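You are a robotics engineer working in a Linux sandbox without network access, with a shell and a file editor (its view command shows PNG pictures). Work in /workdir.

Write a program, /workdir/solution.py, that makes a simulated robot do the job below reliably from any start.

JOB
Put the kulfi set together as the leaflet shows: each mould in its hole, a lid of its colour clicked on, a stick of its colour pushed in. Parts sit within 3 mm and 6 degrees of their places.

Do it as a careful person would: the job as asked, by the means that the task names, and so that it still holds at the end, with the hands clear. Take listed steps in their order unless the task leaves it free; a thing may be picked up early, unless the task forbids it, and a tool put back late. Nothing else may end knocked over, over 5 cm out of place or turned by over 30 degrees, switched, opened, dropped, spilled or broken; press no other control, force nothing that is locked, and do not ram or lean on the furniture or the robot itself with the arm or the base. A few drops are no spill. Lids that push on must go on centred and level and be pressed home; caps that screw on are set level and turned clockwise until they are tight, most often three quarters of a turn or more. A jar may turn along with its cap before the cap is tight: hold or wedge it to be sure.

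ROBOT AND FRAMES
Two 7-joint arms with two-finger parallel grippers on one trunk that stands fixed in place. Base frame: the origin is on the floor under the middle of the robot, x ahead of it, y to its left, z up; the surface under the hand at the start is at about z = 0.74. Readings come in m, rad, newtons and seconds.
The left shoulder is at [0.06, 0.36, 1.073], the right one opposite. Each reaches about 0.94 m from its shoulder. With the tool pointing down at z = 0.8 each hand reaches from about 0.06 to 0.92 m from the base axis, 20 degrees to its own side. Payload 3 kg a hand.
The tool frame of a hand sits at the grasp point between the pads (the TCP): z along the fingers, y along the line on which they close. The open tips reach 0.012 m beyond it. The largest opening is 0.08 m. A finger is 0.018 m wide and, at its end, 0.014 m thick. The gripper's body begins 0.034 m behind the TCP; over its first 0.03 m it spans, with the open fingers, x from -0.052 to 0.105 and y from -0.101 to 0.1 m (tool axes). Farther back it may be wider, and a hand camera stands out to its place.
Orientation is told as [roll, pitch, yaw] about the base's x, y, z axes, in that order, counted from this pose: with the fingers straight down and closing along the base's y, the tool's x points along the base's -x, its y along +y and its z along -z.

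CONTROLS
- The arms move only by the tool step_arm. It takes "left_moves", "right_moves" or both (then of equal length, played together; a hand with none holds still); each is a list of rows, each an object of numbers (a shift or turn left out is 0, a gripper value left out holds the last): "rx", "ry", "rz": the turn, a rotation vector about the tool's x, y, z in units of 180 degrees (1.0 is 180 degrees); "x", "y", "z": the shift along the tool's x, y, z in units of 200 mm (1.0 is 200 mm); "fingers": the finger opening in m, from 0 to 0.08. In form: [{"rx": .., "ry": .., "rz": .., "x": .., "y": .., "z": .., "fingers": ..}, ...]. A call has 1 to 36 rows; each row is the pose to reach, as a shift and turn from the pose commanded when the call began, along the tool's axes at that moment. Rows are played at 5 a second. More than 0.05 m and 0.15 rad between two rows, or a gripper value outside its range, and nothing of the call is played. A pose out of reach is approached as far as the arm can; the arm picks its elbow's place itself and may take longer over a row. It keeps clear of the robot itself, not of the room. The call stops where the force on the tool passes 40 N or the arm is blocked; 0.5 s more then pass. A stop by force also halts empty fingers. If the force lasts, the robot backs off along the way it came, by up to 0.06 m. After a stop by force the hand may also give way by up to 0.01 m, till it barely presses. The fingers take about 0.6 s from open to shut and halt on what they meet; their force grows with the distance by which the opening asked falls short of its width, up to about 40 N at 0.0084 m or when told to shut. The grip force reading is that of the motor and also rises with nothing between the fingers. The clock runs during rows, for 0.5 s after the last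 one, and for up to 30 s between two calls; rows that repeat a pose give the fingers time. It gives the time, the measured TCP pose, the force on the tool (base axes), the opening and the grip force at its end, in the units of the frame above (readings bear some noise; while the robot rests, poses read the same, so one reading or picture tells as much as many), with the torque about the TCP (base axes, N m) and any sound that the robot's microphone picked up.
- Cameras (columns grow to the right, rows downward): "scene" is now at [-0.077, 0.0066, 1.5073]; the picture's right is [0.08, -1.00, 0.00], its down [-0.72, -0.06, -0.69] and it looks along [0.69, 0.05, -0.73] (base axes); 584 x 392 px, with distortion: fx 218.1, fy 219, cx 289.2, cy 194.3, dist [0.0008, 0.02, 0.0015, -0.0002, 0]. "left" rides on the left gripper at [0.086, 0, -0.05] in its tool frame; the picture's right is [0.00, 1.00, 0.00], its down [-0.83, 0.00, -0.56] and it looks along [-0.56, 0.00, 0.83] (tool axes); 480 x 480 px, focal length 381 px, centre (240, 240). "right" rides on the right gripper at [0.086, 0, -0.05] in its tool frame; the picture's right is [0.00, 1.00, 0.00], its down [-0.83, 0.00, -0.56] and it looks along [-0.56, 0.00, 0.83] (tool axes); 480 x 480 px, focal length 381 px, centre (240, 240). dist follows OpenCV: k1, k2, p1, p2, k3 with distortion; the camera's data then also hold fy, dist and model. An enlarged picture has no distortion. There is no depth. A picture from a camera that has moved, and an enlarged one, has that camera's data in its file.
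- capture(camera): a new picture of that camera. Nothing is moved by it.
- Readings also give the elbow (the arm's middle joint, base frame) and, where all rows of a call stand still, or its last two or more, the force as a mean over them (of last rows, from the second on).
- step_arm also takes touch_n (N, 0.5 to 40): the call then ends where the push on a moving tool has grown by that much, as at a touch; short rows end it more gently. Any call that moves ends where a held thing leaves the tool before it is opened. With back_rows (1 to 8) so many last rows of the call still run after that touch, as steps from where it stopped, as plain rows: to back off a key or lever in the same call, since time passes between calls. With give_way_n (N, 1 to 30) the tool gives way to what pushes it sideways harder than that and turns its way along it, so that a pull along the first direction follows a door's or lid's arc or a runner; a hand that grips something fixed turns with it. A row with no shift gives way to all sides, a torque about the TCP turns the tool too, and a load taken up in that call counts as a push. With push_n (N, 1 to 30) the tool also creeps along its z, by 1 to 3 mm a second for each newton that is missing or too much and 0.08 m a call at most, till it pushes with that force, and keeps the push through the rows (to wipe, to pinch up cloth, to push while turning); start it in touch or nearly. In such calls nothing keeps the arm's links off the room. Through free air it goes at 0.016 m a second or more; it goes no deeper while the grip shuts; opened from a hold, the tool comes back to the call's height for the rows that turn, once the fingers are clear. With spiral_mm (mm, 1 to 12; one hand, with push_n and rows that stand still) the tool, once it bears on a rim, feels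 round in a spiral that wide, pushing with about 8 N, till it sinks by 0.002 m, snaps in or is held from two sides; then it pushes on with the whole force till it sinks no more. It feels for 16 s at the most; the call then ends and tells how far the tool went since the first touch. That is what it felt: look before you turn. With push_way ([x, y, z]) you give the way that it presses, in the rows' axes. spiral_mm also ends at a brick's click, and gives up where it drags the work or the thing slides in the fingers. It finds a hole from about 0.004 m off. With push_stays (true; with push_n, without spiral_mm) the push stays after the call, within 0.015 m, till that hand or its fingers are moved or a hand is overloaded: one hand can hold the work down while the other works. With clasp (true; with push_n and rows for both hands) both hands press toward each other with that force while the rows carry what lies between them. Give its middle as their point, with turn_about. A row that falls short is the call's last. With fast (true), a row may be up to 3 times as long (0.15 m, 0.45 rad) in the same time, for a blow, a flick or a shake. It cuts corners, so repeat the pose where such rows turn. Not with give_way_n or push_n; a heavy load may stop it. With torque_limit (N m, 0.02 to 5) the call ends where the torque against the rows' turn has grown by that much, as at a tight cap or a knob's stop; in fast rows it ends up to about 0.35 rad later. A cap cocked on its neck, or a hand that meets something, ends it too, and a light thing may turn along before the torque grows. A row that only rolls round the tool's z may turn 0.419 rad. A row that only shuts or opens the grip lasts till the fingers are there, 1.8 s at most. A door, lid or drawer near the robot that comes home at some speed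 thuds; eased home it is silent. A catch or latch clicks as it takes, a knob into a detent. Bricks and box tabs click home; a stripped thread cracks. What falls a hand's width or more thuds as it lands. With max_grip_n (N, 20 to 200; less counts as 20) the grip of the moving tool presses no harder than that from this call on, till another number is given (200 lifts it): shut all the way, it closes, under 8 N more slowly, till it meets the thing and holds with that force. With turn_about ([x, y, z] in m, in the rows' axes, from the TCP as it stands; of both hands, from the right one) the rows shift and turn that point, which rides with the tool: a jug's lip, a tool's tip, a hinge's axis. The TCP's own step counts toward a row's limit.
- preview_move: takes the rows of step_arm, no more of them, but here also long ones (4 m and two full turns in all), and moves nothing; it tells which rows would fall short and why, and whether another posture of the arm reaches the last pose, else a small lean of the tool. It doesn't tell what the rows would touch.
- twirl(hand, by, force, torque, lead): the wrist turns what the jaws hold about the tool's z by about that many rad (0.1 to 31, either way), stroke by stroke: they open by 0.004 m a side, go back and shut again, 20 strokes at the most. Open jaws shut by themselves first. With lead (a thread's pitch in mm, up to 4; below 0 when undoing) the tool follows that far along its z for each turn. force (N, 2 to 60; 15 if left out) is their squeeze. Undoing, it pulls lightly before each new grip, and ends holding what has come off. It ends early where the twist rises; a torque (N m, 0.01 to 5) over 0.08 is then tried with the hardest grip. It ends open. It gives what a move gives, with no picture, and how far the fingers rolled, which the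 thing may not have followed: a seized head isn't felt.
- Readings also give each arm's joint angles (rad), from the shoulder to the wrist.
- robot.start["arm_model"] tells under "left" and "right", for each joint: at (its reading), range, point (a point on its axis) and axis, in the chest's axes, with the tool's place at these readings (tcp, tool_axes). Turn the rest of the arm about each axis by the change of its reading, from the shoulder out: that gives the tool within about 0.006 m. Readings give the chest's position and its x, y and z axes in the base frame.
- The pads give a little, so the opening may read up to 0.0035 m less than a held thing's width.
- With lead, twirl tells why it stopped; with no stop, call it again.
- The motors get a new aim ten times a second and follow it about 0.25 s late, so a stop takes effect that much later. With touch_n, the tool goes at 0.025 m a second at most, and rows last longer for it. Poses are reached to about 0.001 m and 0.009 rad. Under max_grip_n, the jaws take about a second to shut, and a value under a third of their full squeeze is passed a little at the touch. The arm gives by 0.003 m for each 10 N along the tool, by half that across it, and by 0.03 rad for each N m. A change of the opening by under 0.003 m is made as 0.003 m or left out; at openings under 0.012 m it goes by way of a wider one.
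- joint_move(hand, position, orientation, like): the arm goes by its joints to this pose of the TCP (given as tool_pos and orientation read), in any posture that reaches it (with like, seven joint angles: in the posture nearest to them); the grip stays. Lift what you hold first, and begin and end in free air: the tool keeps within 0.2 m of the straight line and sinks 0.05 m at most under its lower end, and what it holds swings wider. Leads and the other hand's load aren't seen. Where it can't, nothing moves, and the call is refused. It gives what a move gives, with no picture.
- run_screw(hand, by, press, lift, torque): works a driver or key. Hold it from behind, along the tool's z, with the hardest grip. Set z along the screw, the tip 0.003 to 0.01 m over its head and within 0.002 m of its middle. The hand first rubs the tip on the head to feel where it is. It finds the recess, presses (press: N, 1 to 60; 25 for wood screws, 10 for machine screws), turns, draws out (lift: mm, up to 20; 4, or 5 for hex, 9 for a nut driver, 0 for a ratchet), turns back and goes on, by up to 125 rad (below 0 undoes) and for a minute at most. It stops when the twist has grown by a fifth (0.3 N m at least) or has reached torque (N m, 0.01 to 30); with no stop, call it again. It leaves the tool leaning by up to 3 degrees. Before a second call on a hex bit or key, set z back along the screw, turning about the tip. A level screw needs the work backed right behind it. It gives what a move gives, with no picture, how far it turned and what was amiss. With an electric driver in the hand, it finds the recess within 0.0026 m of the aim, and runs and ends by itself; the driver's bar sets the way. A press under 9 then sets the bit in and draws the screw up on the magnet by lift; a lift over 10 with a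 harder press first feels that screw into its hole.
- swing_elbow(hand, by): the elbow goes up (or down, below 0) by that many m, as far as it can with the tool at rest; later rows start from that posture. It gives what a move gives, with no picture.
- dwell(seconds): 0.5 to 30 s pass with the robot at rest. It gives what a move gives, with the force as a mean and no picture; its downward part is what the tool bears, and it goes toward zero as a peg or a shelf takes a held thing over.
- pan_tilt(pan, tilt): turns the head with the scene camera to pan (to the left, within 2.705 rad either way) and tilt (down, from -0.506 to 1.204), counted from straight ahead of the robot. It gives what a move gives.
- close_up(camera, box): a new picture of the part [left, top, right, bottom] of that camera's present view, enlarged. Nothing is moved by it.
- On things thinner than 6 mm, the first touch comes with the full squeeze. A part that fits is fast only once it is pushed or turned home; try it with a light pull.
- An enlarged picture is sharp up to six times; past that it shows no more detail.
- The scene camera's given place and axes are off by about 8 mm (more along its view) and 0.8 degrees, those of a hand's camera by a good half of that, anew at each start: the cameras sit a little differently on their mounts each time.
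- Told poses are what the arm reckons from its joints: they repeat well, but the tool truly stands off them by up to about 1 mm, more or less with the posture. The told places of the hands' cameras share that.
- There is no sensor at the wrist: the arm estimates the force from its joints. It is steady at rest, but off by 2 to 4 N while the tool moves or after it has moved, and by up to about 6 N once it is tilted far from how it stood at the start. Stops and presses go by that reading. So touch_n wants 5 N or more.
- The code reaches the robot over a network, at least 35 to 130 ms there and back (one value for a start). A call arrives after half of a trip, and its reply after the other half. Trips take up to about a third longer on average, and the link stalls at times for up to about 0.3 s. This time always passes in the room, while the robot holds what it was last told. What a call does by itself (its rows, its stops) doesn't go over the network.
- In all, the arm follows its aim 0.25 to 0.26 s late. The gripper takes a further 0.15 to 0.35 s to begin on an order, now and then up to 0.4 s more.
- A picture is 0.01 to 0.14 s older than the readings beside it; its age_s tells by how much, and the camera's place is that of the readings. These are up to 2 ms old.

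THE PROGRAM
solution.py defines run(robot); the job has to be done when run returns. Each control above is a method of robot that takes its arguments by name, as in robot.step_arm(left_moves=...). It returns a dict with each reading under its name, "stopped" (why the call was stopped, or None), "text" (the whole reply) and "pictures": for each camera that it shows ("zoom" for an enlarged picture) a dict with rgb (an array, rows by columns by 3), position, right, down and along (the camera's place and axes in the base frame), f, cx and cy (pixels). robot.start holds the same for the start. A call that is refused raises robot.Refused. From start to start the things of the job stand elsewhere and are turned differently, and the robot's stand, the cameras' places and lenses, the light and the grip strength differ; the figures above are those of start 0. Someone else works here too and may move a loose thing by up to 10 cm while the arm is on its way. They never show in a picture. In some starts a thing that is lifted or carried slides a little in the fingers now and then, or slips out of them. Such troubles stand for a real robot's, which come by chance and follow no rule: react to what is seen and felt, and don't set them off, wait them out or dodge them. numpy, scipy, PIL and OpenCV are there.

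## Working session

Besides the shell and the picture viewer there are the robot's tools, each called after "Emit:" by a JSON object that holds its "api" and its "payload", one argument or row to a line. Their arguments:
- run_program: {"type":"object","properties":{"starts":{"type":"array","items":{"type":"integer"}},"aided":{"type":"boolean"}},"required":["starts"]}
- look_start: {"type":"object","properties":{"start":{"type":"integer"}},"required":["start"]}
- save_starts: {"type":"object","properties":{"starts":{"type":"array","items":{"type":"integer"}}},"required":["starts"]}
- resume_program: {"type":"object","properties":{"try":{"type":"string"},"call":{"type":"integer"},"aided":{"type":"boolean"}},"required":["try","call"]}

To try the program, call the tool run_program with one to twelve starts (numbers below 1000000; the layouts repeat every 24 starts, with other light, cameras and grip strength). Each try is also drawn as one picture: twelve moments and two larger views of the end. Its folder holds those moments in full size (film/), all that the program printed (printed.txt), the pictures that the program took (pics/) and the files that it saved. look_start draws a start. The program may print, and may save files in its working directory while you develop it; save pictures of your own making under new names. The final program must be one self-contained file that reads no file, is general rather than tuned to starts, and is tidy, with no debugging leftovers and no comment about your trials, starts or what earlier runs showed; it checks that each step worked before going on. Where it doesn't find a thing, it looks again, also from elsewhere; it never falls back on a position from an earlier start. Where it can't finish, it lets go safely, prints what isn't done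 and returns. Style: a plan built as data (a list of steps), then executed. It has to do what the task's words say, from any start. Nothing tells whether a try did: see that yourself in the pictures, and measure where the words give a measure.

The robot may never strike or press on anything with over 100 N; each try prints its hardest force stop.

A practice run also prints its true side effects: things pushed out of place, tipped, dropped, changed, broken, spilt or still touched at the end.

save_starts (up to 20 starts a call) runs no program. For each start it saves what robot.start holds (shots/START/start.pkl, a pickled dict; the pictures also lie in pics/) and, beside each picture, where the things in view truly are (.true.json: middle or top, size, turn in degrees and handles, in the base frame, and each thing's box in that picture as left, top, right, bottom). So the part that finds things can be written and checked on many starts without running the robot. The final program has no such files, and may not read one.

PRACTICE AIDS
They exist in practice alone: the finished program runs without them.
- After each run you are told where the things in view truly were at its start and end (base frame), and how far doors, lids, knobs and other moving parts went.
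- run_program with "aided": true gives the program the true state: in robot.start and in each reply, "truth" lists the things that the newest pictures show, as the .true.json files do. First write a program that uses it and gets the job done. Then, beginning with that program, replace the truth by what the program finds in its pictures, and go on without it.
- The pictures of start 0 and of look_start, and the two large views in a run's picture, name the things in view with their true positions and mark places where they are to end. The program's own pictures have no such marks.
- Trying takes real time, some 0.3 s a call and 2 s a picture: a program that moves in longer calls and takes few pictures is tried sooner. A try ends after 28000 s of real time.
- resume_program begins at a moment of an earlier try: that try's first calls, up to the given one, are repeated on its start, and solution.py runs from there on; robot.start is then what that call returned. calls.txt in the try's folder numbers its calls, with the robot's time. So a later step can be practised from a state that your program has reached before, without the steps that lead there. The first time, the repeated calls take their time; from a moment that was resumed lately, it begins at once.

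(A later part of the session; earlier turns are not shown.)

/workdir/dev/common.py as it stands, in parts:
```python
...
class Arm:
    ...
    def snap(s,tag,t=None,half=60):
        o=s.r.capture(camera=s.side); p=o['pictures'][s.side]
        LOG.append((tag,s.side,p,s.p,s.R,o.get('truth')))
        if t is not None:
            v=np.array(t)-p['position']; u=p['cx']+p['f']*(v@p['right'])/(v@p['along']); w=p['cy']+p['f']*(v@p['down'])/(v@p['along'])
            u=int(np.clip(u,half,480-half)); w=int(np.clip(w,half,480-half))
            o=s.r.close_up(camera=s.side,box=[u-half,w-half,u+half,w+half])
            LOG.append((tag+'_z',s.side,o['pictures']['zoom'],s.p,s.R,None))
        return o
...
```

View /workdir/dev/v.png

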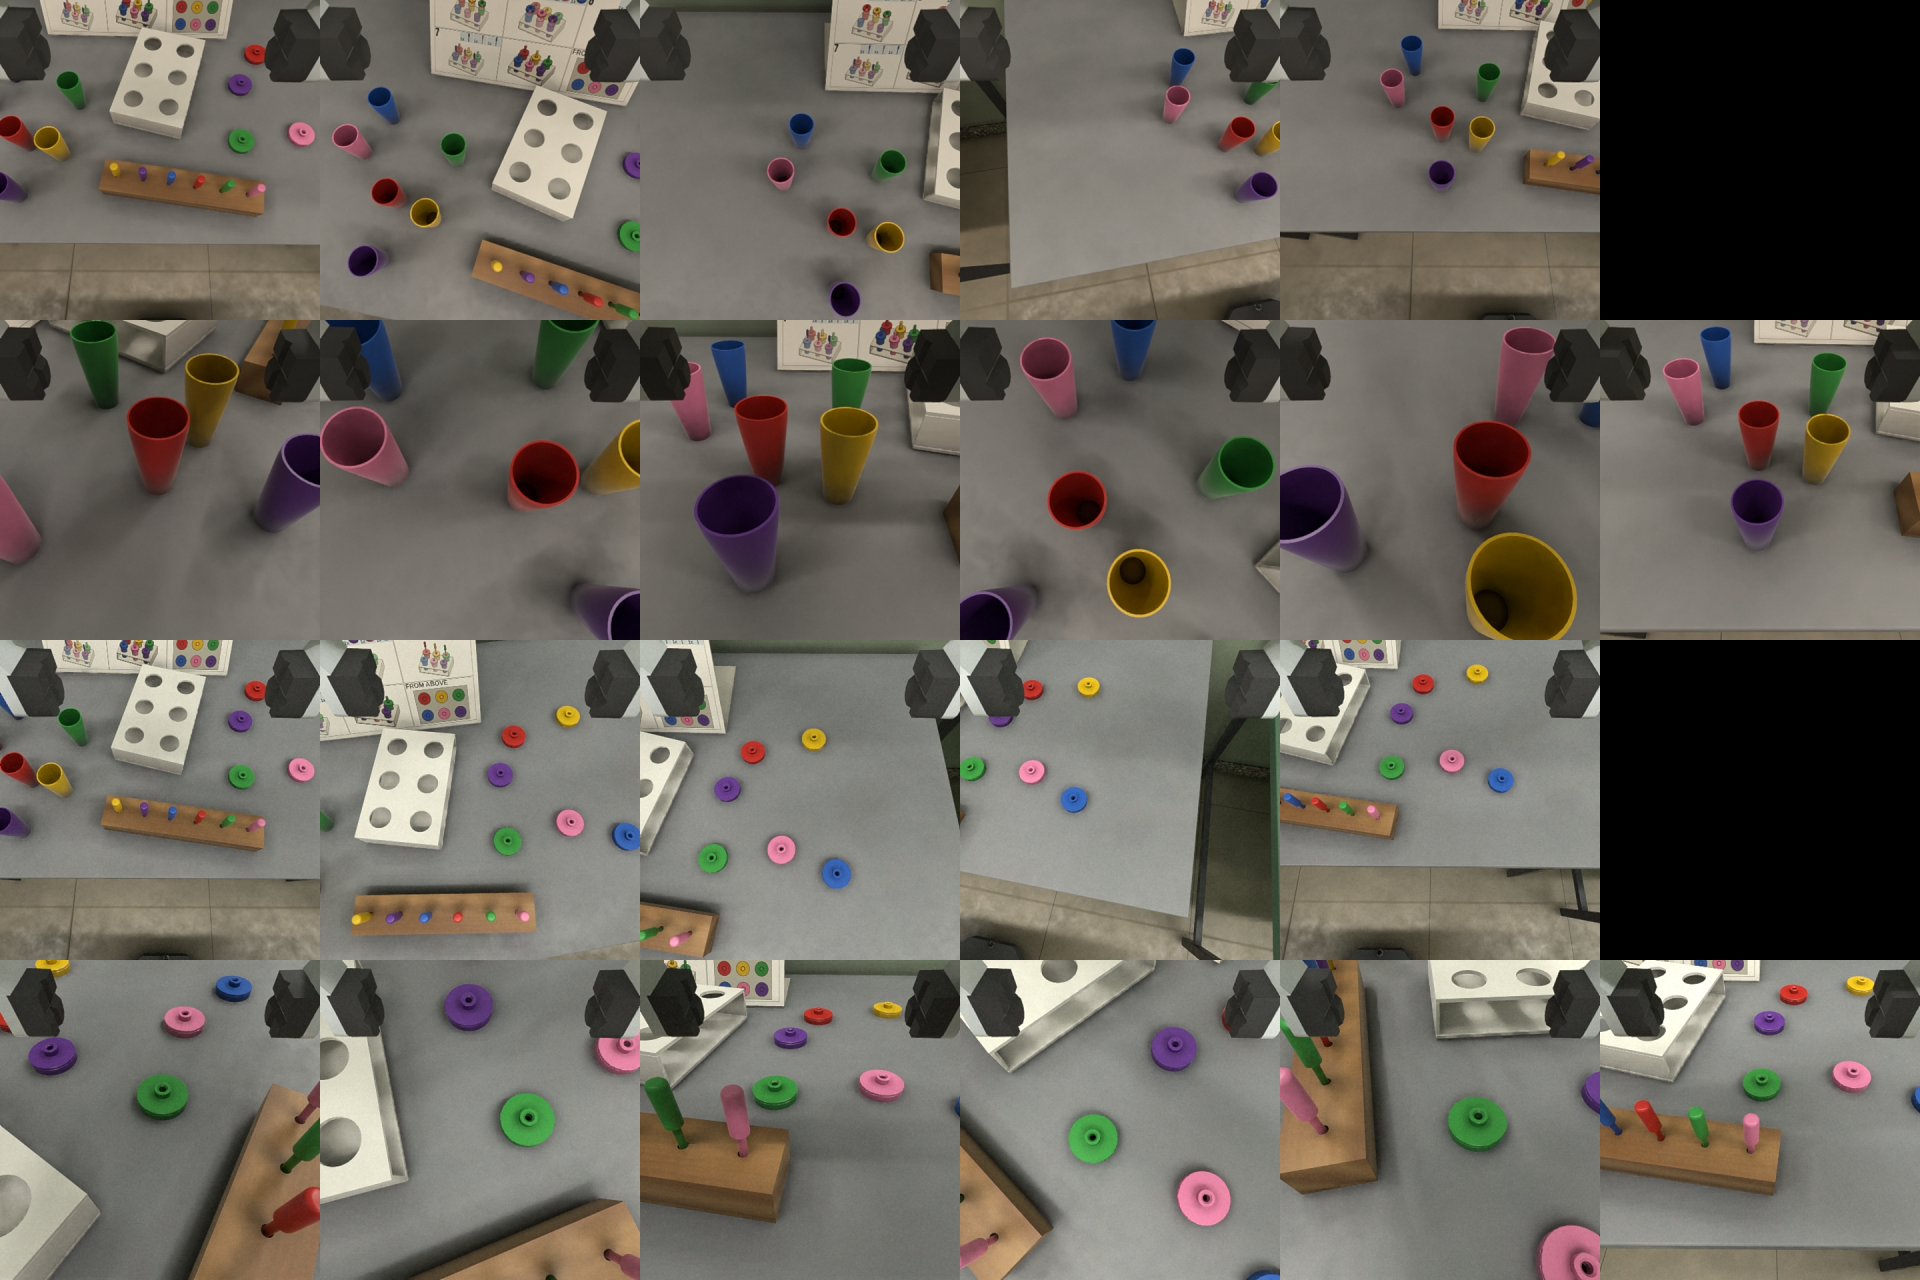

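```bash
mkdir -p /workdir/src; cd /workdir; cat > src/a_head.py <<'E'
"""Puts the kulfi set together as its leaflet shows.

The hand cameras survey the table, are calibrated on what they see, and read the
leaflet.  The stand is drawn to where both hands reach it well.  Then every mould,
lid and stick is looked at, picked, measured in the fingers, lined up with its seat,
pressed home and checked.  The steps are the list that make_plan() builds.
"""
import itertools
from dataclasses import dataclass, field, replace

import cv2
import numpy as np
from scipy.spatial.transform import Rotation

# ---------------------------------------------------------------- the things (m)

TABLE = 0.74
UP = np.array([0.0, 0.0, 1.0])

# Hue (degrees) and least saturation, with the table taken as grey.
PAINTS = {"red": (3, 0.50), "yellow": (47, 0.58), "green": (123, 0.36), "blue": (219, 0.42),
          "purple": (272, 0.34), "pink": (337, 0.25), "wood": (27, 0.36)}
COLOURS = [name for name in PAINTS if name != "wood"]
LABEL = {name: i + 1 for i, name in enumerate(PAINTS)}
GREY, UNSEEN = 0, 255

# Each part is a stack of convex pieces, each piece a list of circles (radius, height).
SHAPES = {
    "mould": [[(0.0135, 0.0), (0.021, 0.080)]],
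    "lid": [[(0.025, 0.0), (0.025, 0.011)], [(0.008, 0.011), (0.008, 0.018)]],
    "stick": [[(0.0017, 0.0), (0.003, 0.004), (0.003, 0.058)],
              [(0.0065, 0.058), (0.0065, 0.089), (0.0056, 0.0912), (0.0035, 0.092)]],
}
HEIGHT = {"mould": 0.080, "lid": 0.018, "stick": 0.092, "stand": 0.050}
RADIUS = {"mould": 0.021, "lid": 0.025, "stick": 0.0065}
LOOSE_FOOT = {"mould": 0.0, "lid": 0.0, "stick": 0.005}        # over the table; sticks in the rack
SEATED_FOOT = {"mould": 0.008, "lid": 0.080, "stick": 0.040}   # over the table, when home

STAND_HALF = np.array([0.108, 0.070])
HOLE_RADIUS = 0.01825
HOLES = np.array([[i * 0.068, j * 0.034] for j in (1, -1) for i in (-1, 0, 1)])

WORK_AREA = (0.30, 1.06, -0.66, 0.80)   # x from, x to, y from, y to


def turn(vector):
    return Rotation.from_rotvec(vector).as_matrix()


def unit(vector):
    return vector / np.linalg.norm(vector, axis=-1, keepdims=True)


def heading(angle):
    return np.array([np.cos(angle), np.sin(angle), 0.0])


def wrap(angle):
    return (angle + np.pi) % (2 * np.pi) - np.pi


def angle_between(a, b):
    return float(np.arctan2(np.linalg.norm(np.cross(a, b)), a @ b))


@dataclass
class Thing:
    """A part or the stand: the middle of its foot, and its axes (z is its own up)."""
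    kind: str
    colour: str
    foot: np.ndarray
    axes: np.ndarray = field(default_factory=lambda: np.eye(3))
    support: float = 0.0   # share of its outline that the pictures bear out

    @property
    def name(self):
        return f"{self.colour} {self.kind}"

    @property
    def axis(self):
        return self.axes[:, 2]

    @property
    def lean(self):
        return angle_between(self.axis, UP)

    @property
    def yaw(self):
        return float(np.arctan2(self.axes[1, 0], self.axes[0, 0]))

    def at(self, height):
        return self.foot + self.axis * height

    def to_base(self, points):
        return self.foot + points @ self.axes.T


E
cat > src/b_vision.py <<'E'
# ---------------------------------------------------------------- pictures

CAMERA_AT = np.array([0.0865, 0.0, -0.05])   # in the tool's axes
CAMERA_AXES = np.array([[0, -0.8269, -0.5623], [1, 0, 0], [0, -0.5623, 0.8269]])
GRID = 0.002


class View:
    """A hand camera's picture; `mount` is that camera's error (shift, turn) in its own axes."""

    def __init__(self, picture, mount, gap):
        self.mount = mount
        self.f = picture["f"]
        self.centre = np.array([picture["cx"], picture["cy"]]) - 0.5
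        self.told_at = np.array(picture["position"], float)
        told = np.array([picture[k] for k in ("right", "down", "along")], float).T
        self.told_axes = Rotation.from_matrix(told).as_matrix()
        self.tool_axes = Rotation.from_matrix(told @ CAMERA_AXES.T).as_matrix()
        self.tool_at = self.told_at - self.tool_axes @ CAMERA_AT
        self.gap = gap
        self.rgb = self._balanced(picture["rgb"])
        self.labels = self._labelled()
        self.blind = self._fingers()

    @property
    def at(self):
        return self.told_at + self.told_axes @ self.mount[:3]

    @property
    def axes(self):
        return self.told_axes @ turn(self.mount[3:])

    def local(self, points):
        return (points - self.at) @ self.axes

    def project(self, points):
        local = self.local(points)
        return self.centre + self.f * local[..., :2] / np.maximum(local[..., 2:], 1e-3)

    def on_plane(self, pixels, z):
        rays = np.c_[(np.atleast_2d(pixels) - self.centre) / self.f, np.ones(np.size(pixels) // 2)]
        rays = rays @ self.axes.T
        return self.at + rays * (z - self.at[2]) / rays[:, 2:]

    def from_above(self, image, z, fill):
        """The image laid onto the level plane at z, over the work area (rows x, columns y)."""
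        corner = np.array([WORK_AREA[0], WORK_AREA[2], z]) - self.at
        lens = np.array([[self.f, 0, self.centre[0]], [0, self.f, self.centre[1]], [0, 0, 1]])
        warp = lens @ self.axes.T @ np.array([[0, GRID, 0], [GRID, 0, 0], corner]).T
        size = (round((WORK_AREA[3] - WORK_AREA[2]) / GRID), round((WORK_AREA[1] - WORK_AREA[0]) / GRID))
        flat = cv2.warpPerspective(image, warp, size, borderValue=fill,
                                   flags=cv2.INTER_NEAREST | cv2.WARP_INVERSE_MAP)
        depth = warp[2, 0] * np.arange(size[0]) + warp[2, 1] * np.arange(size[1])[:, None] + warp[2, 2]
        flat[depth < 0.02] = fill
        return flat

    def covered(self, *clouds):
        """Mask of the convex hulls of some clouds of points."""
        mask = np.zeros(self.labels.shape, np.uint8)
        for cloud in clouds:
            if self.local(cloud)[:, 2].min() > 0.005:
                cv2.fillConvexPoly(mask, cv2.convexHull(np.int32(np.round(self.project(cloud)))), 1)
        return mask > 0

    @staticmethod
    def _balanced(rgb):
        rgb = rgb.astype(np.float32)
        some = rgb[::4, ::4].reshape(-1, 3) + 1
        some = some[some.min(1) > 35]
        grey = np.ones(3, np.float32) * 100
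        for limit in (0.33, 0.12):
            scaled = some / grey
            dull = 1 - scaled.min(1) / scaled.max(1) < limit
            if dull.sum() > 100:
                level = some[dull].mean(1, keepdims=True)
                grey = np.median(some[dull] / level, axis=0) * np.median(level)
        return (rgb / grey).astype(np.float32)

    def _labelled(self):
        hue, saturation, value = cv2.split(cv2.cvtColor(cv2.GaussianBlur(self.rgb, (0, 0), 0.7),
                                                        cv2.COLOR_RGB2HSV))
        hues, least = np.array(list(PAINTS.values()), np.float32).T
        off = np.abs((hue[..., None] - hues + 180) % 360 - 180)
        nearest = off.argmin(-1)
        painted = (off.min(-1) < 21) & (saturation > least[nearest]) & (saturation * value > 0.07)
        return np.where(painted, nearest + 1, GREY).astype(np.uint8)

    def _fingers(self):
        clouds = []
        for side in (1, -1):
            for ends in (((0.012, 0.0, 0.015), (-0.007, 0.0, 0.015)),
                         ((-0.007, 0.008, 0.015), (-0.034, 0.016, 0.027))):
                cloud = [[x, side * (self.gap / 2 + y), z] for z, inner, outer in ends
                         for y in (inner, outer) for x in (-0.010, 0.010)]
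                clouds.append(self.tool_at + np.array(cloud) @ self.tool_axes.T)
        calibrated = np.any(self.mount)
        margin = 9 if calibrated else 61
        return cv2.dilate(self.covered(*clouds).astype(np.uint8), np.ones((margin, margin))) > 0


def sample(image, pixels, fill=0, smooth=False):
    pixels = np.clip(pixels, -9, 9999).astype(np.float32)
    return cv2.remap(image, pixels[..., 0], pixels[..., 1],
                     cv2.INTER_LINEAR if smooth else cv2.INTER_NEAREST, borderValue=fill)


# ---------------------------------------------------------------- fitting outlines

def circle(radius, z, count=60):
    angles = np.linspace(0, 2 * np.pi, count, endpoint=False)
    return np.c_[radius * np.cos(angles), radius * np.sin(angles), np.full(count, z)]


def pieces(thing):
    """The thing's convex pieces as clouds of points in the base frame."""
    if thing.kind == "stand":
        corners = itertools.product((-1, 1), (-1, 1), (0, 1))
        return [thing.to_base(np.array(list(corners)) * [*STAND_HALF, HEIGHT["stand"]])]
    return [thing.to_base(np.vstack([circle(*c) for c in piece])) for piece in SHAPES[thing.kind]]


def part_outline(part, view):
    """Points on the part's silhouette, and its outward normals there in the picture."""
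    clouds = pieces(part)
    flats = [view.project(cloud) for cloud in clouds]
    orders = [cv2.convexHull(np.float32(flat), returnPoints=False)[:, 0] for flat in flats]
    points, normals, owners = [], [], []
    borders = []
    for k, (cloud, flat, order) in enumerate(zip(clouds, flats, orders)):
        start, end = order, np.roll(order, -1)
        sides = flat[end] - flat[start]
        lengths = np.linalg.norm(sides, axis=1) + 1e-9
        outward = np.c_[sides[:, 1], -sides[:, 0]] / lengths[:, None]
        borders.append((outward, np.sum(outward * flat[start], axis=1)))
        ends = np.cumsum(lengths)
        marks = np.arange(0.5, ends[-1], max(2.5, ends[-1] / 160))
        side = np.searchsorted(ends, marks)
        rest = ((ends[side] - marks) / lengths[side])[:, None]
        points.append(cloud[start[side]] * rest + cloud[end[side]] * (1 - rest))
        normals.append(outward[side])
        owners.append(np.full(len(side), k))
    points, normals, owners = map(np.concatenate, (points, normals, owners))
    flat = view.project(points)
    keep = np.ones(len(points), bool)
    for k, (outward, limits) in enumerate(borders):
        keep &= (owners == k) | ((flat @ outward.T - limits).max(1) > 2)
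    return points[keep], normals[keep]


def stand_outline(stand, view):
    """Points on those edges of the stand's top whose walls face away from the camera."""
    top = HEIGHT["stand"]
    ring = circle(1.0, 0.0, 36)
    points = [np.r_[hole, top] + ring * HOLE_RADIUS for hole in HOLES]
    walls = [-ring] * len(HOLES)
    for k, sign in itertools.product((0, 1), (1, -1)):
        edge = np.full((30, 3), top)
        edge[:, k] = sign * STAND_HALF[k]
        edge[:, 1 - k] = np.linspace(-0.95, 0.95, 30) * STAND_HALF[1 - k]
        points.append(edge)
        walls.append(np.tile(np.eye(3)[k] * sign, (30, 1)))
    points, walls = stand.to_base(np.vstack(points)), np.vstack(walls) @ stand.axes.T
    away = np.sum(walls * unit(points - view.at), axis=1) > -0.03
    points, walls = points[away], walls[away]
    flat = view.project(points)
    along = view.project(points + np.cross(stand.axis, walls) * 1e-3) - flat
    normals = unit(np.c_[along[:, 1], -along[:, 0]] + 1e-12)
    sides = np.sum(normals * (view.project(points + walls * 1e-3) - flat), axis=1)
    return points, normals * np.where(sides < 0, -1, 1)[:, None]


def find_edges(thing, view, reach):
    """Looks across the thing's outline, up to `reach` (m) to each side, for its true edge.

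    Gives the outline's points that show, their normals, how far out (px) the edge lies,
    and whether one was found.
    """
    nothing = np.zeros((0, 3)), np.zeros((0, 2)), np.zeros(0), np.zeros(0, bool)
    middle = thing.at(HEIGHT[thing.kind] / 2)
    depth = view.local(middle)[2]
    size = (0.14 if thing.kind == "stand" else 0.05) * view.f / max(depth, 1e-3)
    if depth < 0.055 or np.abs(view.project(middle) - view.centre).max() > view.centre[0] + size:
        return nothing
    points, normals = (stand_outline if thing.kind == "stand" else part_outline)(thing, view)
    flat = view.project(points)
    tests = flat[:, None] + normals[:, None] * np.array([-4, 0, 4])[:, None]
    shows = ~sample(view.blind.astype(np.uint8), tests, 1).any(1) & (view.local(points)[:, 2] > 0.03)
    ground = sample(view.labels, tests)
    if thing.kind == "stand":
        shows &= ground[:, 0] == GREY
    else:
        shows &= np.isin(ground[:, 0], (GREY, LABEL["wood"], LABEL[thing.colour]))
    if shows.sum() < 6:
        return nothing
    points, normals, flat = points[shows], normals[shows], flat[shows]

    span = max(2.5, reach * view.f / depth)
    steps = np.arange(-np.ceil(span) - 4, np.ceil(span) + 4.1, 0.5)
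    line = flat[:, None] + normals[:, None] * steps[:, None]
    aside = normals[:, None, ::-1] * [1, -1]
    colour = sum(sample(view.rgb, line + aside * k, smooth=True) for k in (-1, 0, 1)) / 3
    labels = sample(view.labels, line, UNSEEN)
    hidden = sample(view.blind.astype(np.uint8), line, 1) > 0

    def shifted(values, by):
        return values[:, 8 + by:len(steps) - 8 + by]

    fall = shifted(colour, -2) - shifted(colour, 2)
    if thing.kind == "stand":
        strength = fall.mean(-1)
        right = (shifted(labels, -6) == GREY) & (shifted(colour, -6).min(-1) > 0.75)
    else:
        chroma = fall - fall.mean(-1, keepdims=True)
        strength = np.linalg.norm(chroma, axis=-1) + 0.5 * np.abs(fall.mean(-1))
        own = labels == LABEL[thing.colour]
        right = (shifted(own, -3) | shifted(own, -6)) & ~shifted(own, 4) & ~shifted(own, 7)
    right &= ~shifted(hidden, -4) & ~shifted(hidden, 4) & (strength > 0.045)
    right[:, 1:-1] &= (strength[:, 1:-1] >= strength[:, :-2]) & (strength[:, 1:-1] >= strength[:, 2:])
    right[:, [0, -1]] = False
    steps = steps[8:-8]
    score = right * np.sqrt(np.abs(strength)) * np.exp(-0.7 * (steps / span) ** 2)
    rows, best = np.arange(len(points)), np.clip(score.argmax(1), 1, len(steps) - 2)
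    before, peak, after = (strength[rows, best + k] for k in (-1, 0, 1))
    between = np.clip(0.25 * (after - before) / np.maximum(2 * peak - before - after, 1e-6), -0.5, 0.5)
    return points, normals, steps[best] + between, score.max(1) > 0


def fit(things, views, slack, reaches=(0.006, 0.003, 0.0015, 0.001), frame=np.eye(3), mounts=False):
    """Moves copies of the things so that their outlines match the pictures.

    `slack` is how far each may be off: three shifts and three turns along `frame`, or a
    function of the thing that gives these.  With `mounts`, the cameras' mounts are fitted too.
    """
    things = [replace(thing) for thing in things]
    cameras = list({id(view.mount): view.mount for view in views}.values()) if mounts else []
    slacks = [slack(thing) if callable(slack) else slack for thing in things]
    slacks += [[0.006] * 3 + [0.012] * 3] * len(cameras)
    stiffness = 1 / np.maximum(np.ravel(slacks), 1e-7) ** 2
    moved = np.r_[np.zeros(6 * len(things)), np.ravel(cameras)]
    for reach in reaches:
        blocks = []
        for (k, thing), view in itertools.product(enumerate(things), views):
            points, normals, offsets, found = find_edges(thing, view, reach)
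            if found.sum() < 6:
                continue
            points, normals, local = points[found], normals[found], view.local(points[found])
            slope = np.c_[normals, -np.sum(normals * local[:, :2], axis=1) / local[:, 2]]
            slope *= view.f / local[:, 2:]
            in_base = slope @ view.axes.T
            arms = points - thing.at(HEIGHT[thing.kind] / 2)
            rows = np.c_[in_base @ frame, np.cross(arms, in_base) @ frame]
            columns = np.arange(6) + 6 * k
            for c, camera in enumerate(cameras):
                if camera is view.mount:
                    rows = np.c_[rows, -slope, -np.cross(local, slope)]
                    columns = np.r_[columns, np.arange(6) + 6 * (len(things) + c)]
            spread = max(0.6, 0.35 * reach * view.f / local[:, 2].mean())
            blocks.append((rows, columns, offsets[found], spread))
        step = np.zeros(len(moved))
        for softness in (3, 1.5, 1, 1):
            matrix, pull = np.diag(stiffness), -stiffness * moved
            for rows, columns, offsets, spread in blocks:
                misses = (offsets - rows @ step[columns]) / (spread * softness)
                weights = min(1, 40 / len(rows)) / spread ** 2 / (1 + misses ** 2) ** 2
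                matrix[np.ix_(columns, columns)] += rows.T @ (rows * weights[:, None])
                pull[columns] += rows.T @ (offsets * weights)
            step = np.linalg.solve(matrix, pull)
        moved += step
        for thing, change in zip(things, step.reshape(-1, 6)):
            middle = thing.at(HEIGHT[thing.kind] / 2) + frame @ change[:3]
            thing.axes = turn(frame @ change[3:]) @ thing.axes
            thing.foot = middle - thing.axis * HEIGHT[thing.kind] / 2
        for camera, change in zip(cameras, step.reshape(-1, 6)[len(things):]):
            camera += change
    for thing in things:
        thing.support = support(thing, views)
    return things


def support(thing, views, within=0.0012):
    """The share of the thing's outline that lies on edges of its colour."""
    hits, shown = 0, 0
    for view in views:
        points, _, offsets, found = find_edges(thing, view, within)
        if len(points):
            limit = np.maximum(1.5, within * view.f / view.local(points)[:, 2])
            hits += np.sum(found & (np.abs(offsets) < limit))
            shown += len(points)
    return hits / (shown + 10)


def standing(thing):
    """The slack of a thing that stands where it belongs: on the table or in the rack."""
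    if thing.kind == "stand":
        return [0.02, 0.02, 0, 0, 0, 0.2]
    return [0.02, 0.02, 0, 0.03, 0.03, 0] if thing.kind == "stick" else [0.02, 0.02, 0, 0, 0, 0]


# ---------------------------------------------------------------- finding things

# Discs (radius, height) well inside each part.
CORES = {"mould": [(0.012, 0.030), (0.015, 0.055), (0.018, 0.078)],
         "lid": [(0.021, 0.002), (0.022, 0.010)],
         "stick": [(0.004, 0.063), (0.004, 0.075), (0.004, 0.087)]}


def grid_point(row, column, z):
    return np.array([WORK_AREA[0] + row * GRID, WORK_AREA[2] + column * GRID, z])


def disc(radius):
    reach = round(radius / GRID)
    kernel = np.hypot(*np.mgrid[-reach:reach + 1, -reach:reach + 1]) <= reach + 0.3
    return np.float32(kernel / kernel.sum())


def peaks(score, count, least):
    score = score.copy()
    for _ in range(count):
        row, column = np.unravel_index(score.argmax(), score.shape)
        if score[row, column] < least:
            return
        yield row, column
        cv2.circle(score, (int(column), int(row)), round(0.03 / GRID), 0, -1)


def find_stand(views):
    """The white plate with six holes, sought in the pictures laid onto the plane of its top."""
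    total, count = 0, 0
    for view in views:
        white = np.where(view.blind, -1, np.minimum(view.rgb.min(-1), 1.8)).astype(np.float32)
        flat = view.from_above(white, TABLE + HEIGHT["stand"], -1)
        total, count = total + flat.clip(0), count + (flat >= 0)
    mosaic = np.float32((total + 0.05) / (count + 0.05))[::2, ::2]
    cells = np.moveaxis(np.mgrid[-38:39, -38:39], 0, -1) * 2 * GRID
    options = []
    for yaw in np.radians(np.arange(0, 180, 6)):
        local = cells @ turn(UP * yaw)[:2, :2]
        edge = (np.abs(local) - STAND_HALF).max(-1)
        to_hole = np.linalg.norm(local[:, :, None] - HOLES, axis=-1).min(-1)
        plate = (edge < -0.003) & (to_hole > HOLE_RADIUS + 0.003)
        levels = [cv2.filter2D(mosaic, -1, np.float32(mask / mask.sum()))
                  for mask in (plate, to_hole < HOLE_RADIUS - 0.003, (edge > 0.004) & (edge < 0.018))]
        score = np.sqrt((levels[0] - levels[1]).clip(0) * (levels[0] - levels[2]).clip(0))
        row, column = np.unravel_index(score.argmax(), score.shape)
        options.append((score.max(), yaw, grid_point(2 * row, 2 * column, TABLE)))
    best = sorted(options, key=lambda option: -option[0])[:3]
    stands = [Thing("stand", "white", foot, turn(UP * yaw)) for _, yaw, foot in best]
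    return max(fit(stands, views, standing, (0.010, 0.006, 0.003, 0.0015)), key=lambda s: s.support)


def find_parts(kind, colours, views, stand):
    """Upright loose parts: the places where all pictures agree on a colour, then their outlines."""
    labels = []
    for view in views:
        behind = view.covered(*pieces(stand)) & (view.labels == GREY) & (kind == "lid")
        labels.append(np.where(view.blind | behind, UNSEEN, view.labels).astype(np.uint8))
    votes = dict.fromkeys([GREY] + [LABEL[colour] for colour in colours], 0)
    for radius, height in CORES[kind]:
        z = TABLE + LOOSE_FOOT[kind] + height
        flats = np.array([view.from_above(image, z, UNSEEN) for view, image in zip(views, labels)])
        for label in votes:
            count = np.float32((flats == label).sum(0))
            votes[label] = votes[label] + cv2.filter2D(count, -1, disc(radius)) / len(CORES[kind])
    found = {}
    for colour in colours:
        own = votes[LABEL[colour]]
        guesses = [Thing(kind, colour, grid_point(row, column, TABLE + LOOSE_FOOT[kind]))
                   for row, column in peaks(own / (own + 2 * votes[GREY] + 1), 4, 0.2)]
        if guesses:
            found[colour] = max(fit(guesses, views, standing), key=lambda part: part.support)
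    return found


E
cat > dev/t1.py <<'E'
import sys,pickle,time,glob
exec(open('/workdir/src/a_head.py').read()+open('/workdir/src/b_vision.py').read())
np.set_printoptions(precision=2,suppress=True,linewidth=160)
def load(run):
    L=pickle.load(open(run+'/log.pkl','rb')); T={}
    for e in L:
        for t in e[5] or []: T[t['name']]=t
    return L,T
def err(th,T):
    t=T.get(th.name if th.kind!='stand' else 'kulfi stand')
    return None if t is None else (th.at(HEIGHT[th.kind]/2)-t['centre'])[:2]*1e3
def calib(run,verbose=True):
    L,T=load(run); M={'left':np.zeros(6),'right':np.zeros(6)}
    t0=time.time()
    S=[View(e[2],M[e[1]],0.08) for e in L if e[0]=='survey']; C=[View(e[2],M[e[1]],0.08) for e in L if e[0]=='calib']
    st=find_stand(S); things=[st]
    for k in('mould','lid'): things+=list(find_parts(k,COLOURS,S,st).values())
    if verbose: print('uncal',np.array([t.support for t in things]),'maxerr',max(np.abs(err(t,T)).max() for t in things if err(t,T) is not None),time.time()-t0)
    things=fit(things,S+C,standing,(0.012,0.008,0.005,0.003,0.0015,0.001),mounts=True)
    S=[View(e[2],M[e[1]],0.08) for e in L if e[0]=='survey']; C=[View(e[2],M[e[1]],0.08) for e in L if e[0]=='calib']
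    return L,T,M,S,C,things
if __name__=='__main__':
  for run in sys.argv[1:]:
    t0=time.time()
    L,T,M,S,C,things=calib(run)
    for h in M: print(h,M[h][:3]*1e3,np.degrees(M[h][3:]))
    print('cal',np.array([t.support for t in things]),time.time()-t0)
    print(np.array([err(t,T) for t in things if err(t,T) is not None]).T)
    sk=list(find_parts('stick',COLOURS,S,things[0]).values())
    print(np.array([t.support for t in sk]),np.degrees([t.lean for t in sk]));print(np.array([err(t,T) for t in sk if err(t,T) is not None]).T)
E
python3 dev/t1.py runs/008_start*
```

```text
uncal [0.67 0.59 0.59 0.45 0.63 0.52 0.72 0.75 0.68 0.72 0.73 0.75 0.74] maxerr 6.078905933912582 4.496208429336548
left [ 0.2  -0.8  -5.09] [-0.28  0.27  0.07]
right [ 1.91 -0.89 -3.61] [-0.56 -0.21 -0.31]
cal [0.82 0.77 0.59 0.56 0.74 0.79 0.9  0.96 0.85 0.97 0.98 0.95 0.93] 7.415544748306274
[[-0.93 -0.69  0.   -1.1  -0.84 -1.28 -0.87 -1.4  -1.67 -1.05]
 [-0.24 -0.17  0.02  0.93 -0.47 -0.36  0.12 -1.42 -1.67 -1.99]]
[0.65 0.56 0.67 0.58 0.54 0.4 ] [1.6  1.2  1.95 1.2  1.99 0.51]
[[-1.14 -1.27 -0.6  -0.72 -1.28 -2.41]
 [-2.51 -1.04 -1.72 -2.56 -0.52 -1.94]]
uncal [0.43 0.57 0.51 0.53 0.78 0.55 0.81 0.92 0.86 0.73 0.89 0.73 0.68] maxerr 7.182585631144267 4.670669794082642
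left [-1.    4.36  6.72] [-0.07 -0.34 -0.09]
right [0.97 0.7  0.74] [ 0.19  0.16 -0.3 ]
cal [0.81 0.74 0.7  0.67 0.82 0.42 0.85 0.95 0.86 0.98 0.95 0.97 0.92] 7.653768062591553
[[-0.63 -0.93 -0.53 -1.39 -1.3  -0.47 -0.18 -0.89 -1.23 -0.69]
 [-2.18 -1.1  -0.45 -0.62 -1.14 -1.01 -0.57 -1.62 -1.97 -1.79]]
[0.63 0.62 0.58 0.58 0.57 0.6 ] [1.58 1.34 1.71 1.23 1.42 1.71]
[[-0.56 -1.06 -0.72 -1.22 -0.51 -1.91]
 [-1.48 -1.27 -1.61 -0.9  -1.59 -1.42]]
uncal [0.51 0.45 0.66 0.37 0.41 0.47 0.39 0.68 0.67 0.79 0.63 0.75 0.68] maxerr 9.557937032839414 4.207111835479736
left [ 0.71 -2.16 -6.22] [-0.21 -0.19  0.19]
right [-5.29 -0.86 -2.27] [-0.26 -0.54 -0.25]
cal [0.84 0.72 0.57 0.58 0.48 0.65 0.79 0.97 0.9  0.94 0.93 0.97 0.91] 7.103180170059204
[[ 0.56 -0.34 -0.81 -0.16 -0.36 -0.89  1.1   1.02  0.37  1.56]
 [ 0.01 -1.37 -0.96 -0.22 -1.37 -1.19 -1.14 -0.56 -1.21 -2.19]]
[0.58 0.61 0.55 0.62 0.52 0.49] [2.71 1.87 2.69 2.52 1.79 0.9 ]
[[ 0.1  -0.09 -0.14  0.59  0.12 -0.54]
 [-0.44 -0.7  -0.25 -1.09 -1.26 -1.62]]
uncal [0.41 0.29 0.32 0.32 0.39 0.31 0.46 0.58 0.54 0.46 0.5  0.53 0.4 ] maxerr 15.564159303253833 4.359262704849243
left [-3.26 -2.22 14.72] [ 0.24 -0.01  0.33]
right [-0.71 -2.63  5.13] [ 0.08 -0.23  0.31]
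cal [0.74 0.7  0.69 0.73 0.66 0.56 0.73 0.96 0.86 0.97 0.96 0.95 0.93] 7.156970500946045
[[-0.69 -1.12 -0.34 -1.56 -0.98 -1.16 -0.39  0.85  0.14 -1.28]
 [-0.41 -0.06 -0.38  0.6  -0.59 -0.24 -1.19 -2.67 -0.98 -1.19]]
[0.67 0.62 0.52 0.54 0.59 0.5 ] [2.8  2.35 2.08 1.66 1.68 1.65]
[[-0.91 -1.38 -1.11 -1.87 -1.12 -0.75]
 [-2.59 -1.03 -1.26 -1.97 -1.71 -1.43]]
```

```bash
cd /workdir; cat > dev/t2.py <<'E'
exec(open('/workdir/dev/t1.py').read().split("if __name__")[0])
def overlay(v,things,scale=2,reach=0.001):
    im=cv2.resize(np.uint8(np.clip(v.rgb*110,0,255))[...,::-1],None,fx=scale,fy=scale,interpolation=cv2.INTER_CUBIC).copy()
    b=cv2.resize(v.blind.astype(np.uint8),None,fx=scale,fy=scale,interpolation=cv2.INTER_NEAREST)
    cv2.drawContours(im,cv2.findContours(b,cv2.RETR_LIST,cv2.CHAIN_APPROX_SIMPLE)[0],-1,(255,0,255),1)
    for t in things:
        P,n,o,ok=find_edges(t,v,reach)
        if len(P)==0: continue
        for p,k in zip(v.project(P),ok):
            cv2.circle(im,tuple(np.int32(np.round((p+0.5)*scale-0.5))),1,(255,255,0) if k else (0,0,255),-1)
    return im
if __name__=='__main__':
  from collections import defaultdict
  B=defaultdict(list)
  for run in sys.argv[1:]:
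    L,T,M,S,C,things=calib(run,False)
    for h,vs in (('left',C[:6]),('right',C[6:])):
        m0=M[h].copy()
        th=fit(things,vs,standing,(0.003,0.0015,0.001,0.001),mounts=True)
        print(h,m0[:3]*1e3,np.degrees(m0[3:]),'close only',M[h][:3]*1e3,np.degrees(M[h][3:]))
        for t in th:
            n=[find_edges(t,v,0.001)[3].sum() for v in vs]
            if sum(k>40 for k in n)>=5:
                print('  ',t.name,err(t,T),'per view',np.array([(fit([t],[v],standing)[0].foot-t.foot)[:2]*1e3 for v in vs]).round(1).tolist())
            for v in vs:
                P,nn,o,ok=find_edges(t,v,0.001)
                if ok.sum()>30:
                    loc=(P-t.foot)@t.axes; d=v.local(P)[:,2]
                    for l,oo,dd in zip(loc[ok],o[ok],d[ok]):
                        key=(t.kind,round(l[2]/0.01)*10 if t.kind=='mould' else round(l[2]*1e3/5.5)*5.5 if t.kind=='lid' else int((np.abs(l[:2])>STAND_HALF-1e-4)@[1,2]))
                        B[key].append((oo,oo*dd/v.f*1e3))
  for k in sorted(B): print(k,len(B[k]),np.median(B[k],0),np.std(B[k],0))
  cv2.imwrite('/workdir/dev/v.png',np.hstack([overlay(C[5],things),overlay(C[10],things)]))
E
python3 dev/t2.py runs/008_start*
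```

```text
left [ 0.2  -0.8  -5.09] [-0.28  0.27  0.07] close only [ 0.19 -1.01 -3.92] [-0.33  0.36  0.25]
   pink mould [-1.    0.72] per view [[-0.1, 0.2], [-0.1, -0.1], [-0.2, -0.3], [0.2, 0.1], [-0.4, -0.0], [0.2, -0.2]]
right [ 1.91 -0.89 -3.61] [-0.56 -0.21 -0.31] close only [ 1.49 -0.89 -4.29] [-0.56 -0.14 -0.39]
   red lid [-1.34 -1.52] per view [[0.1, 0.1], [-0.2, -0.2], [0.2, -0.2], [-0.1, 0.3], [0.1, -0.1], [0.5, 0.4]]
   green lid [-0.67 -2.08] per view [[0.3, 0.1], [0.1, -0.4], [-0.0, -0.4], [-0.1, 0.2], [0.0, 0.0], [0.4, 0.3]]
   blue lid None per view [[0.0, 0.1], [-0.1, -0.1], [0.0, -0.5], [-0.1, 0.2], [0.4, 0.1], [0.6, 0.2]]
   pink lid None per view [[0.1, 0.1], [-0.3, -0.1], [0.1, -0.3], [-0.0, 0.1], [-0.1, -0.1], [0.5, 0.4]]
left [-1.    4.36  6.72] [-0.07 -0.34 -0.09] close only [-0.72  4.23  7.81] [-0.09 -0.23  0.23]
   red mould [-0.99 -0.24] per view [[-0.1, 0.4], [0.1, -0.1], [-1.2, -0.2], [0.3, 0.2], [-0.5, -0.2], [-0.5, -0.2]]
   yellow mould [-1.14  0.73] per view [[0.0, -0.2], [0.2, 0.4], [-0.5, -0.3], [0.2, 0.0], [-0.2, 0.0], [0.2, -0.5]]
   pink mould [-0.74 -0.54] per view [[-2.0, 1.2], [-1.1, -0.5], [1.4, 0.7], [1.0, 0.7], [-0.8, -0.3], [1.8, 0.4]]
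right [0.97 0.7  0.74] [ 0.19  0.16 -0.3 ] close only [ 2.41  1.11 -0.56] [ 0.27 -0.17 -0.08]
   green lid [-0.7  -2.07] per view [[0.2, 0.0], [-0.2, -0.1], [0.4, 0.8], [-0.0, -0.2], [-0.0, 0.1], [0.4, -0.1]]
   purple lid None per view [[0.3, -0.1], [-0.5, 0.3], [-0.4, 0.8], [-0.1, -0.2], [0.2, 0.0], [-0.0, -0.2]]
   pink lid None per view [[0.1, -0.2], [-0.3, -0.2], [-0.0, 0.8], [-0.0, -0.4], [-0.1, 0.2], [0.5, -0.2]]
left [ 0.71 -2.16 -6.22] [-0.21 -0.19  0.19] close only [ 1.95 -1.68 -5.31] [-0.09 -0.46  0.15]
   red mould [-0.39 -1.24] per view [[-0.1, 0.0], [0.1, -0.1], [-1.0, 0.0], [0.1, 0.1], [-1.0, -0.0], [0.2, -0.1]]
   purple mould [-1.55 -1.31] per view [[-2.4, 1.3], [0.0, -0.2], [-2.4, -0.5], [0.1, -0.1], [0.4, 0.4], [-1.6, -0.4]]
right [-5.29 -0.86 -2.27] [-0.26 -0.54 -0.25] close only [-4.66 -0.61 -3.79] [-0.21 -0.67 -0.28]
   red lid [ 1.05 -0.19] per view [[0.1, 0.1], [-0.1, -0.0], [0.6, 0.3], [-0.2, -0.2], [0.4, -0.0], [0.8, -0.1]]
   yellow lid [ 0.54 -1.29] per view [[0.1, -0.0], [-0.3, -0.3], [0.5, 0.4], [-0.3, 0.3], [0.1, -0.1], [0.5, 0.0]]
   pink lid None per view [[-0.0, -0.0], [-0.2, -0.4], [0.1, 0.2], [-0.3, 0.2], [0.1, -0.0], [0.3, 0.0]]
left [-3.26 -2.22 14.72] [ 0.24 -0.01  0.33] close only [-2.27 -2.09 15.39] [ 0.18 -0.3   0.13]
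   red mould [-0.67 -0.13] per view [[-0.9, 0.8], [-1.2, 1.4], [-0.9, 0.3], [0.1, -0.0], [0.0, 0.0], [0.7, -0.4]]
   yellow mould [-0.08 -0.38] per view [[-0.0, 0.1], [0.1, -0.1], [-1.0, 0.3], [0.1, -0.1], [-0.5, 0.4], [0.2, 0.1]]
right [-0.71 -2.63  5.13] [ 0.08 -0.23  0.31] close only [ 0.49 -2.28  4.34] [ 0.15 -0.49  0.25]
   pink mould [-0.18 -0.93] per view [[-2.8, 1.6], [-3.4, -1.4], [0.4, 0.6], [0.1, -0.1], [0.4, 0.7], [0.3, -0.0]]
   green lid [-1.28 -1.1 ] per view [[0.3, 0.1], [-0.8, -0.5], [0.6, 0.3], [-0.1, -0.0], [-0.0, -0.1], [0.2, 0.2]]
   blue lid None per view [[0.2, 0.3], [-1.1, -0.5], [0.5, 0.1], [-0.2, -0.1], [0.2, -0.0], [-0.1, 0.2]]
   pink lid None per view [[-0.1, -0.1], [-0.9, -0.5], [0.4, 0.4], [0.2, -0.1], [-0.2, 0.0], [0.2, 0.1]]
('lid', 0.0) 3725 [-0.25 -0.17] [0.53 0.37]
('lid', 5.5) 375 [-0.21 -0.16] [0.54 0.41]
('lid', 11.0) 4183 [-0.11 -0.08] [0.51 0.36]
('mould', 0) 575 [-0.59 -0.47] [0.71 0.57]
('mould', 10) 335 [-0.43 -0.38] [0.91 0.7 ]
('mould', 20) 477 [-0.11 -0.09] [0.73 0.51]
('mould', 30) 573 [0.09 0.07] [0.64 0.42]
('mould', 40) 619 [0.33 0.22] [0.6  0.38]
('mould', 50) 645 [0.53 0.35] [0.58 0.35]
('mould', 60) 642 [0.76 0.48] [0.65 0.36]
('mould', 70) 586 [0.74 0.46] [0.68 0.37]
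('mould', 80) 3401 [0.1  0.05] [0.68 0.37]
('stand', 0) 290 [0.01 0.01] [0.96 0.81]
('stand', 1) 54 [-0.02 -0.02] [0.34 0.35]
('stand', 2) 70 [-0.03 -0.03] [0.88 0.8 ]
```

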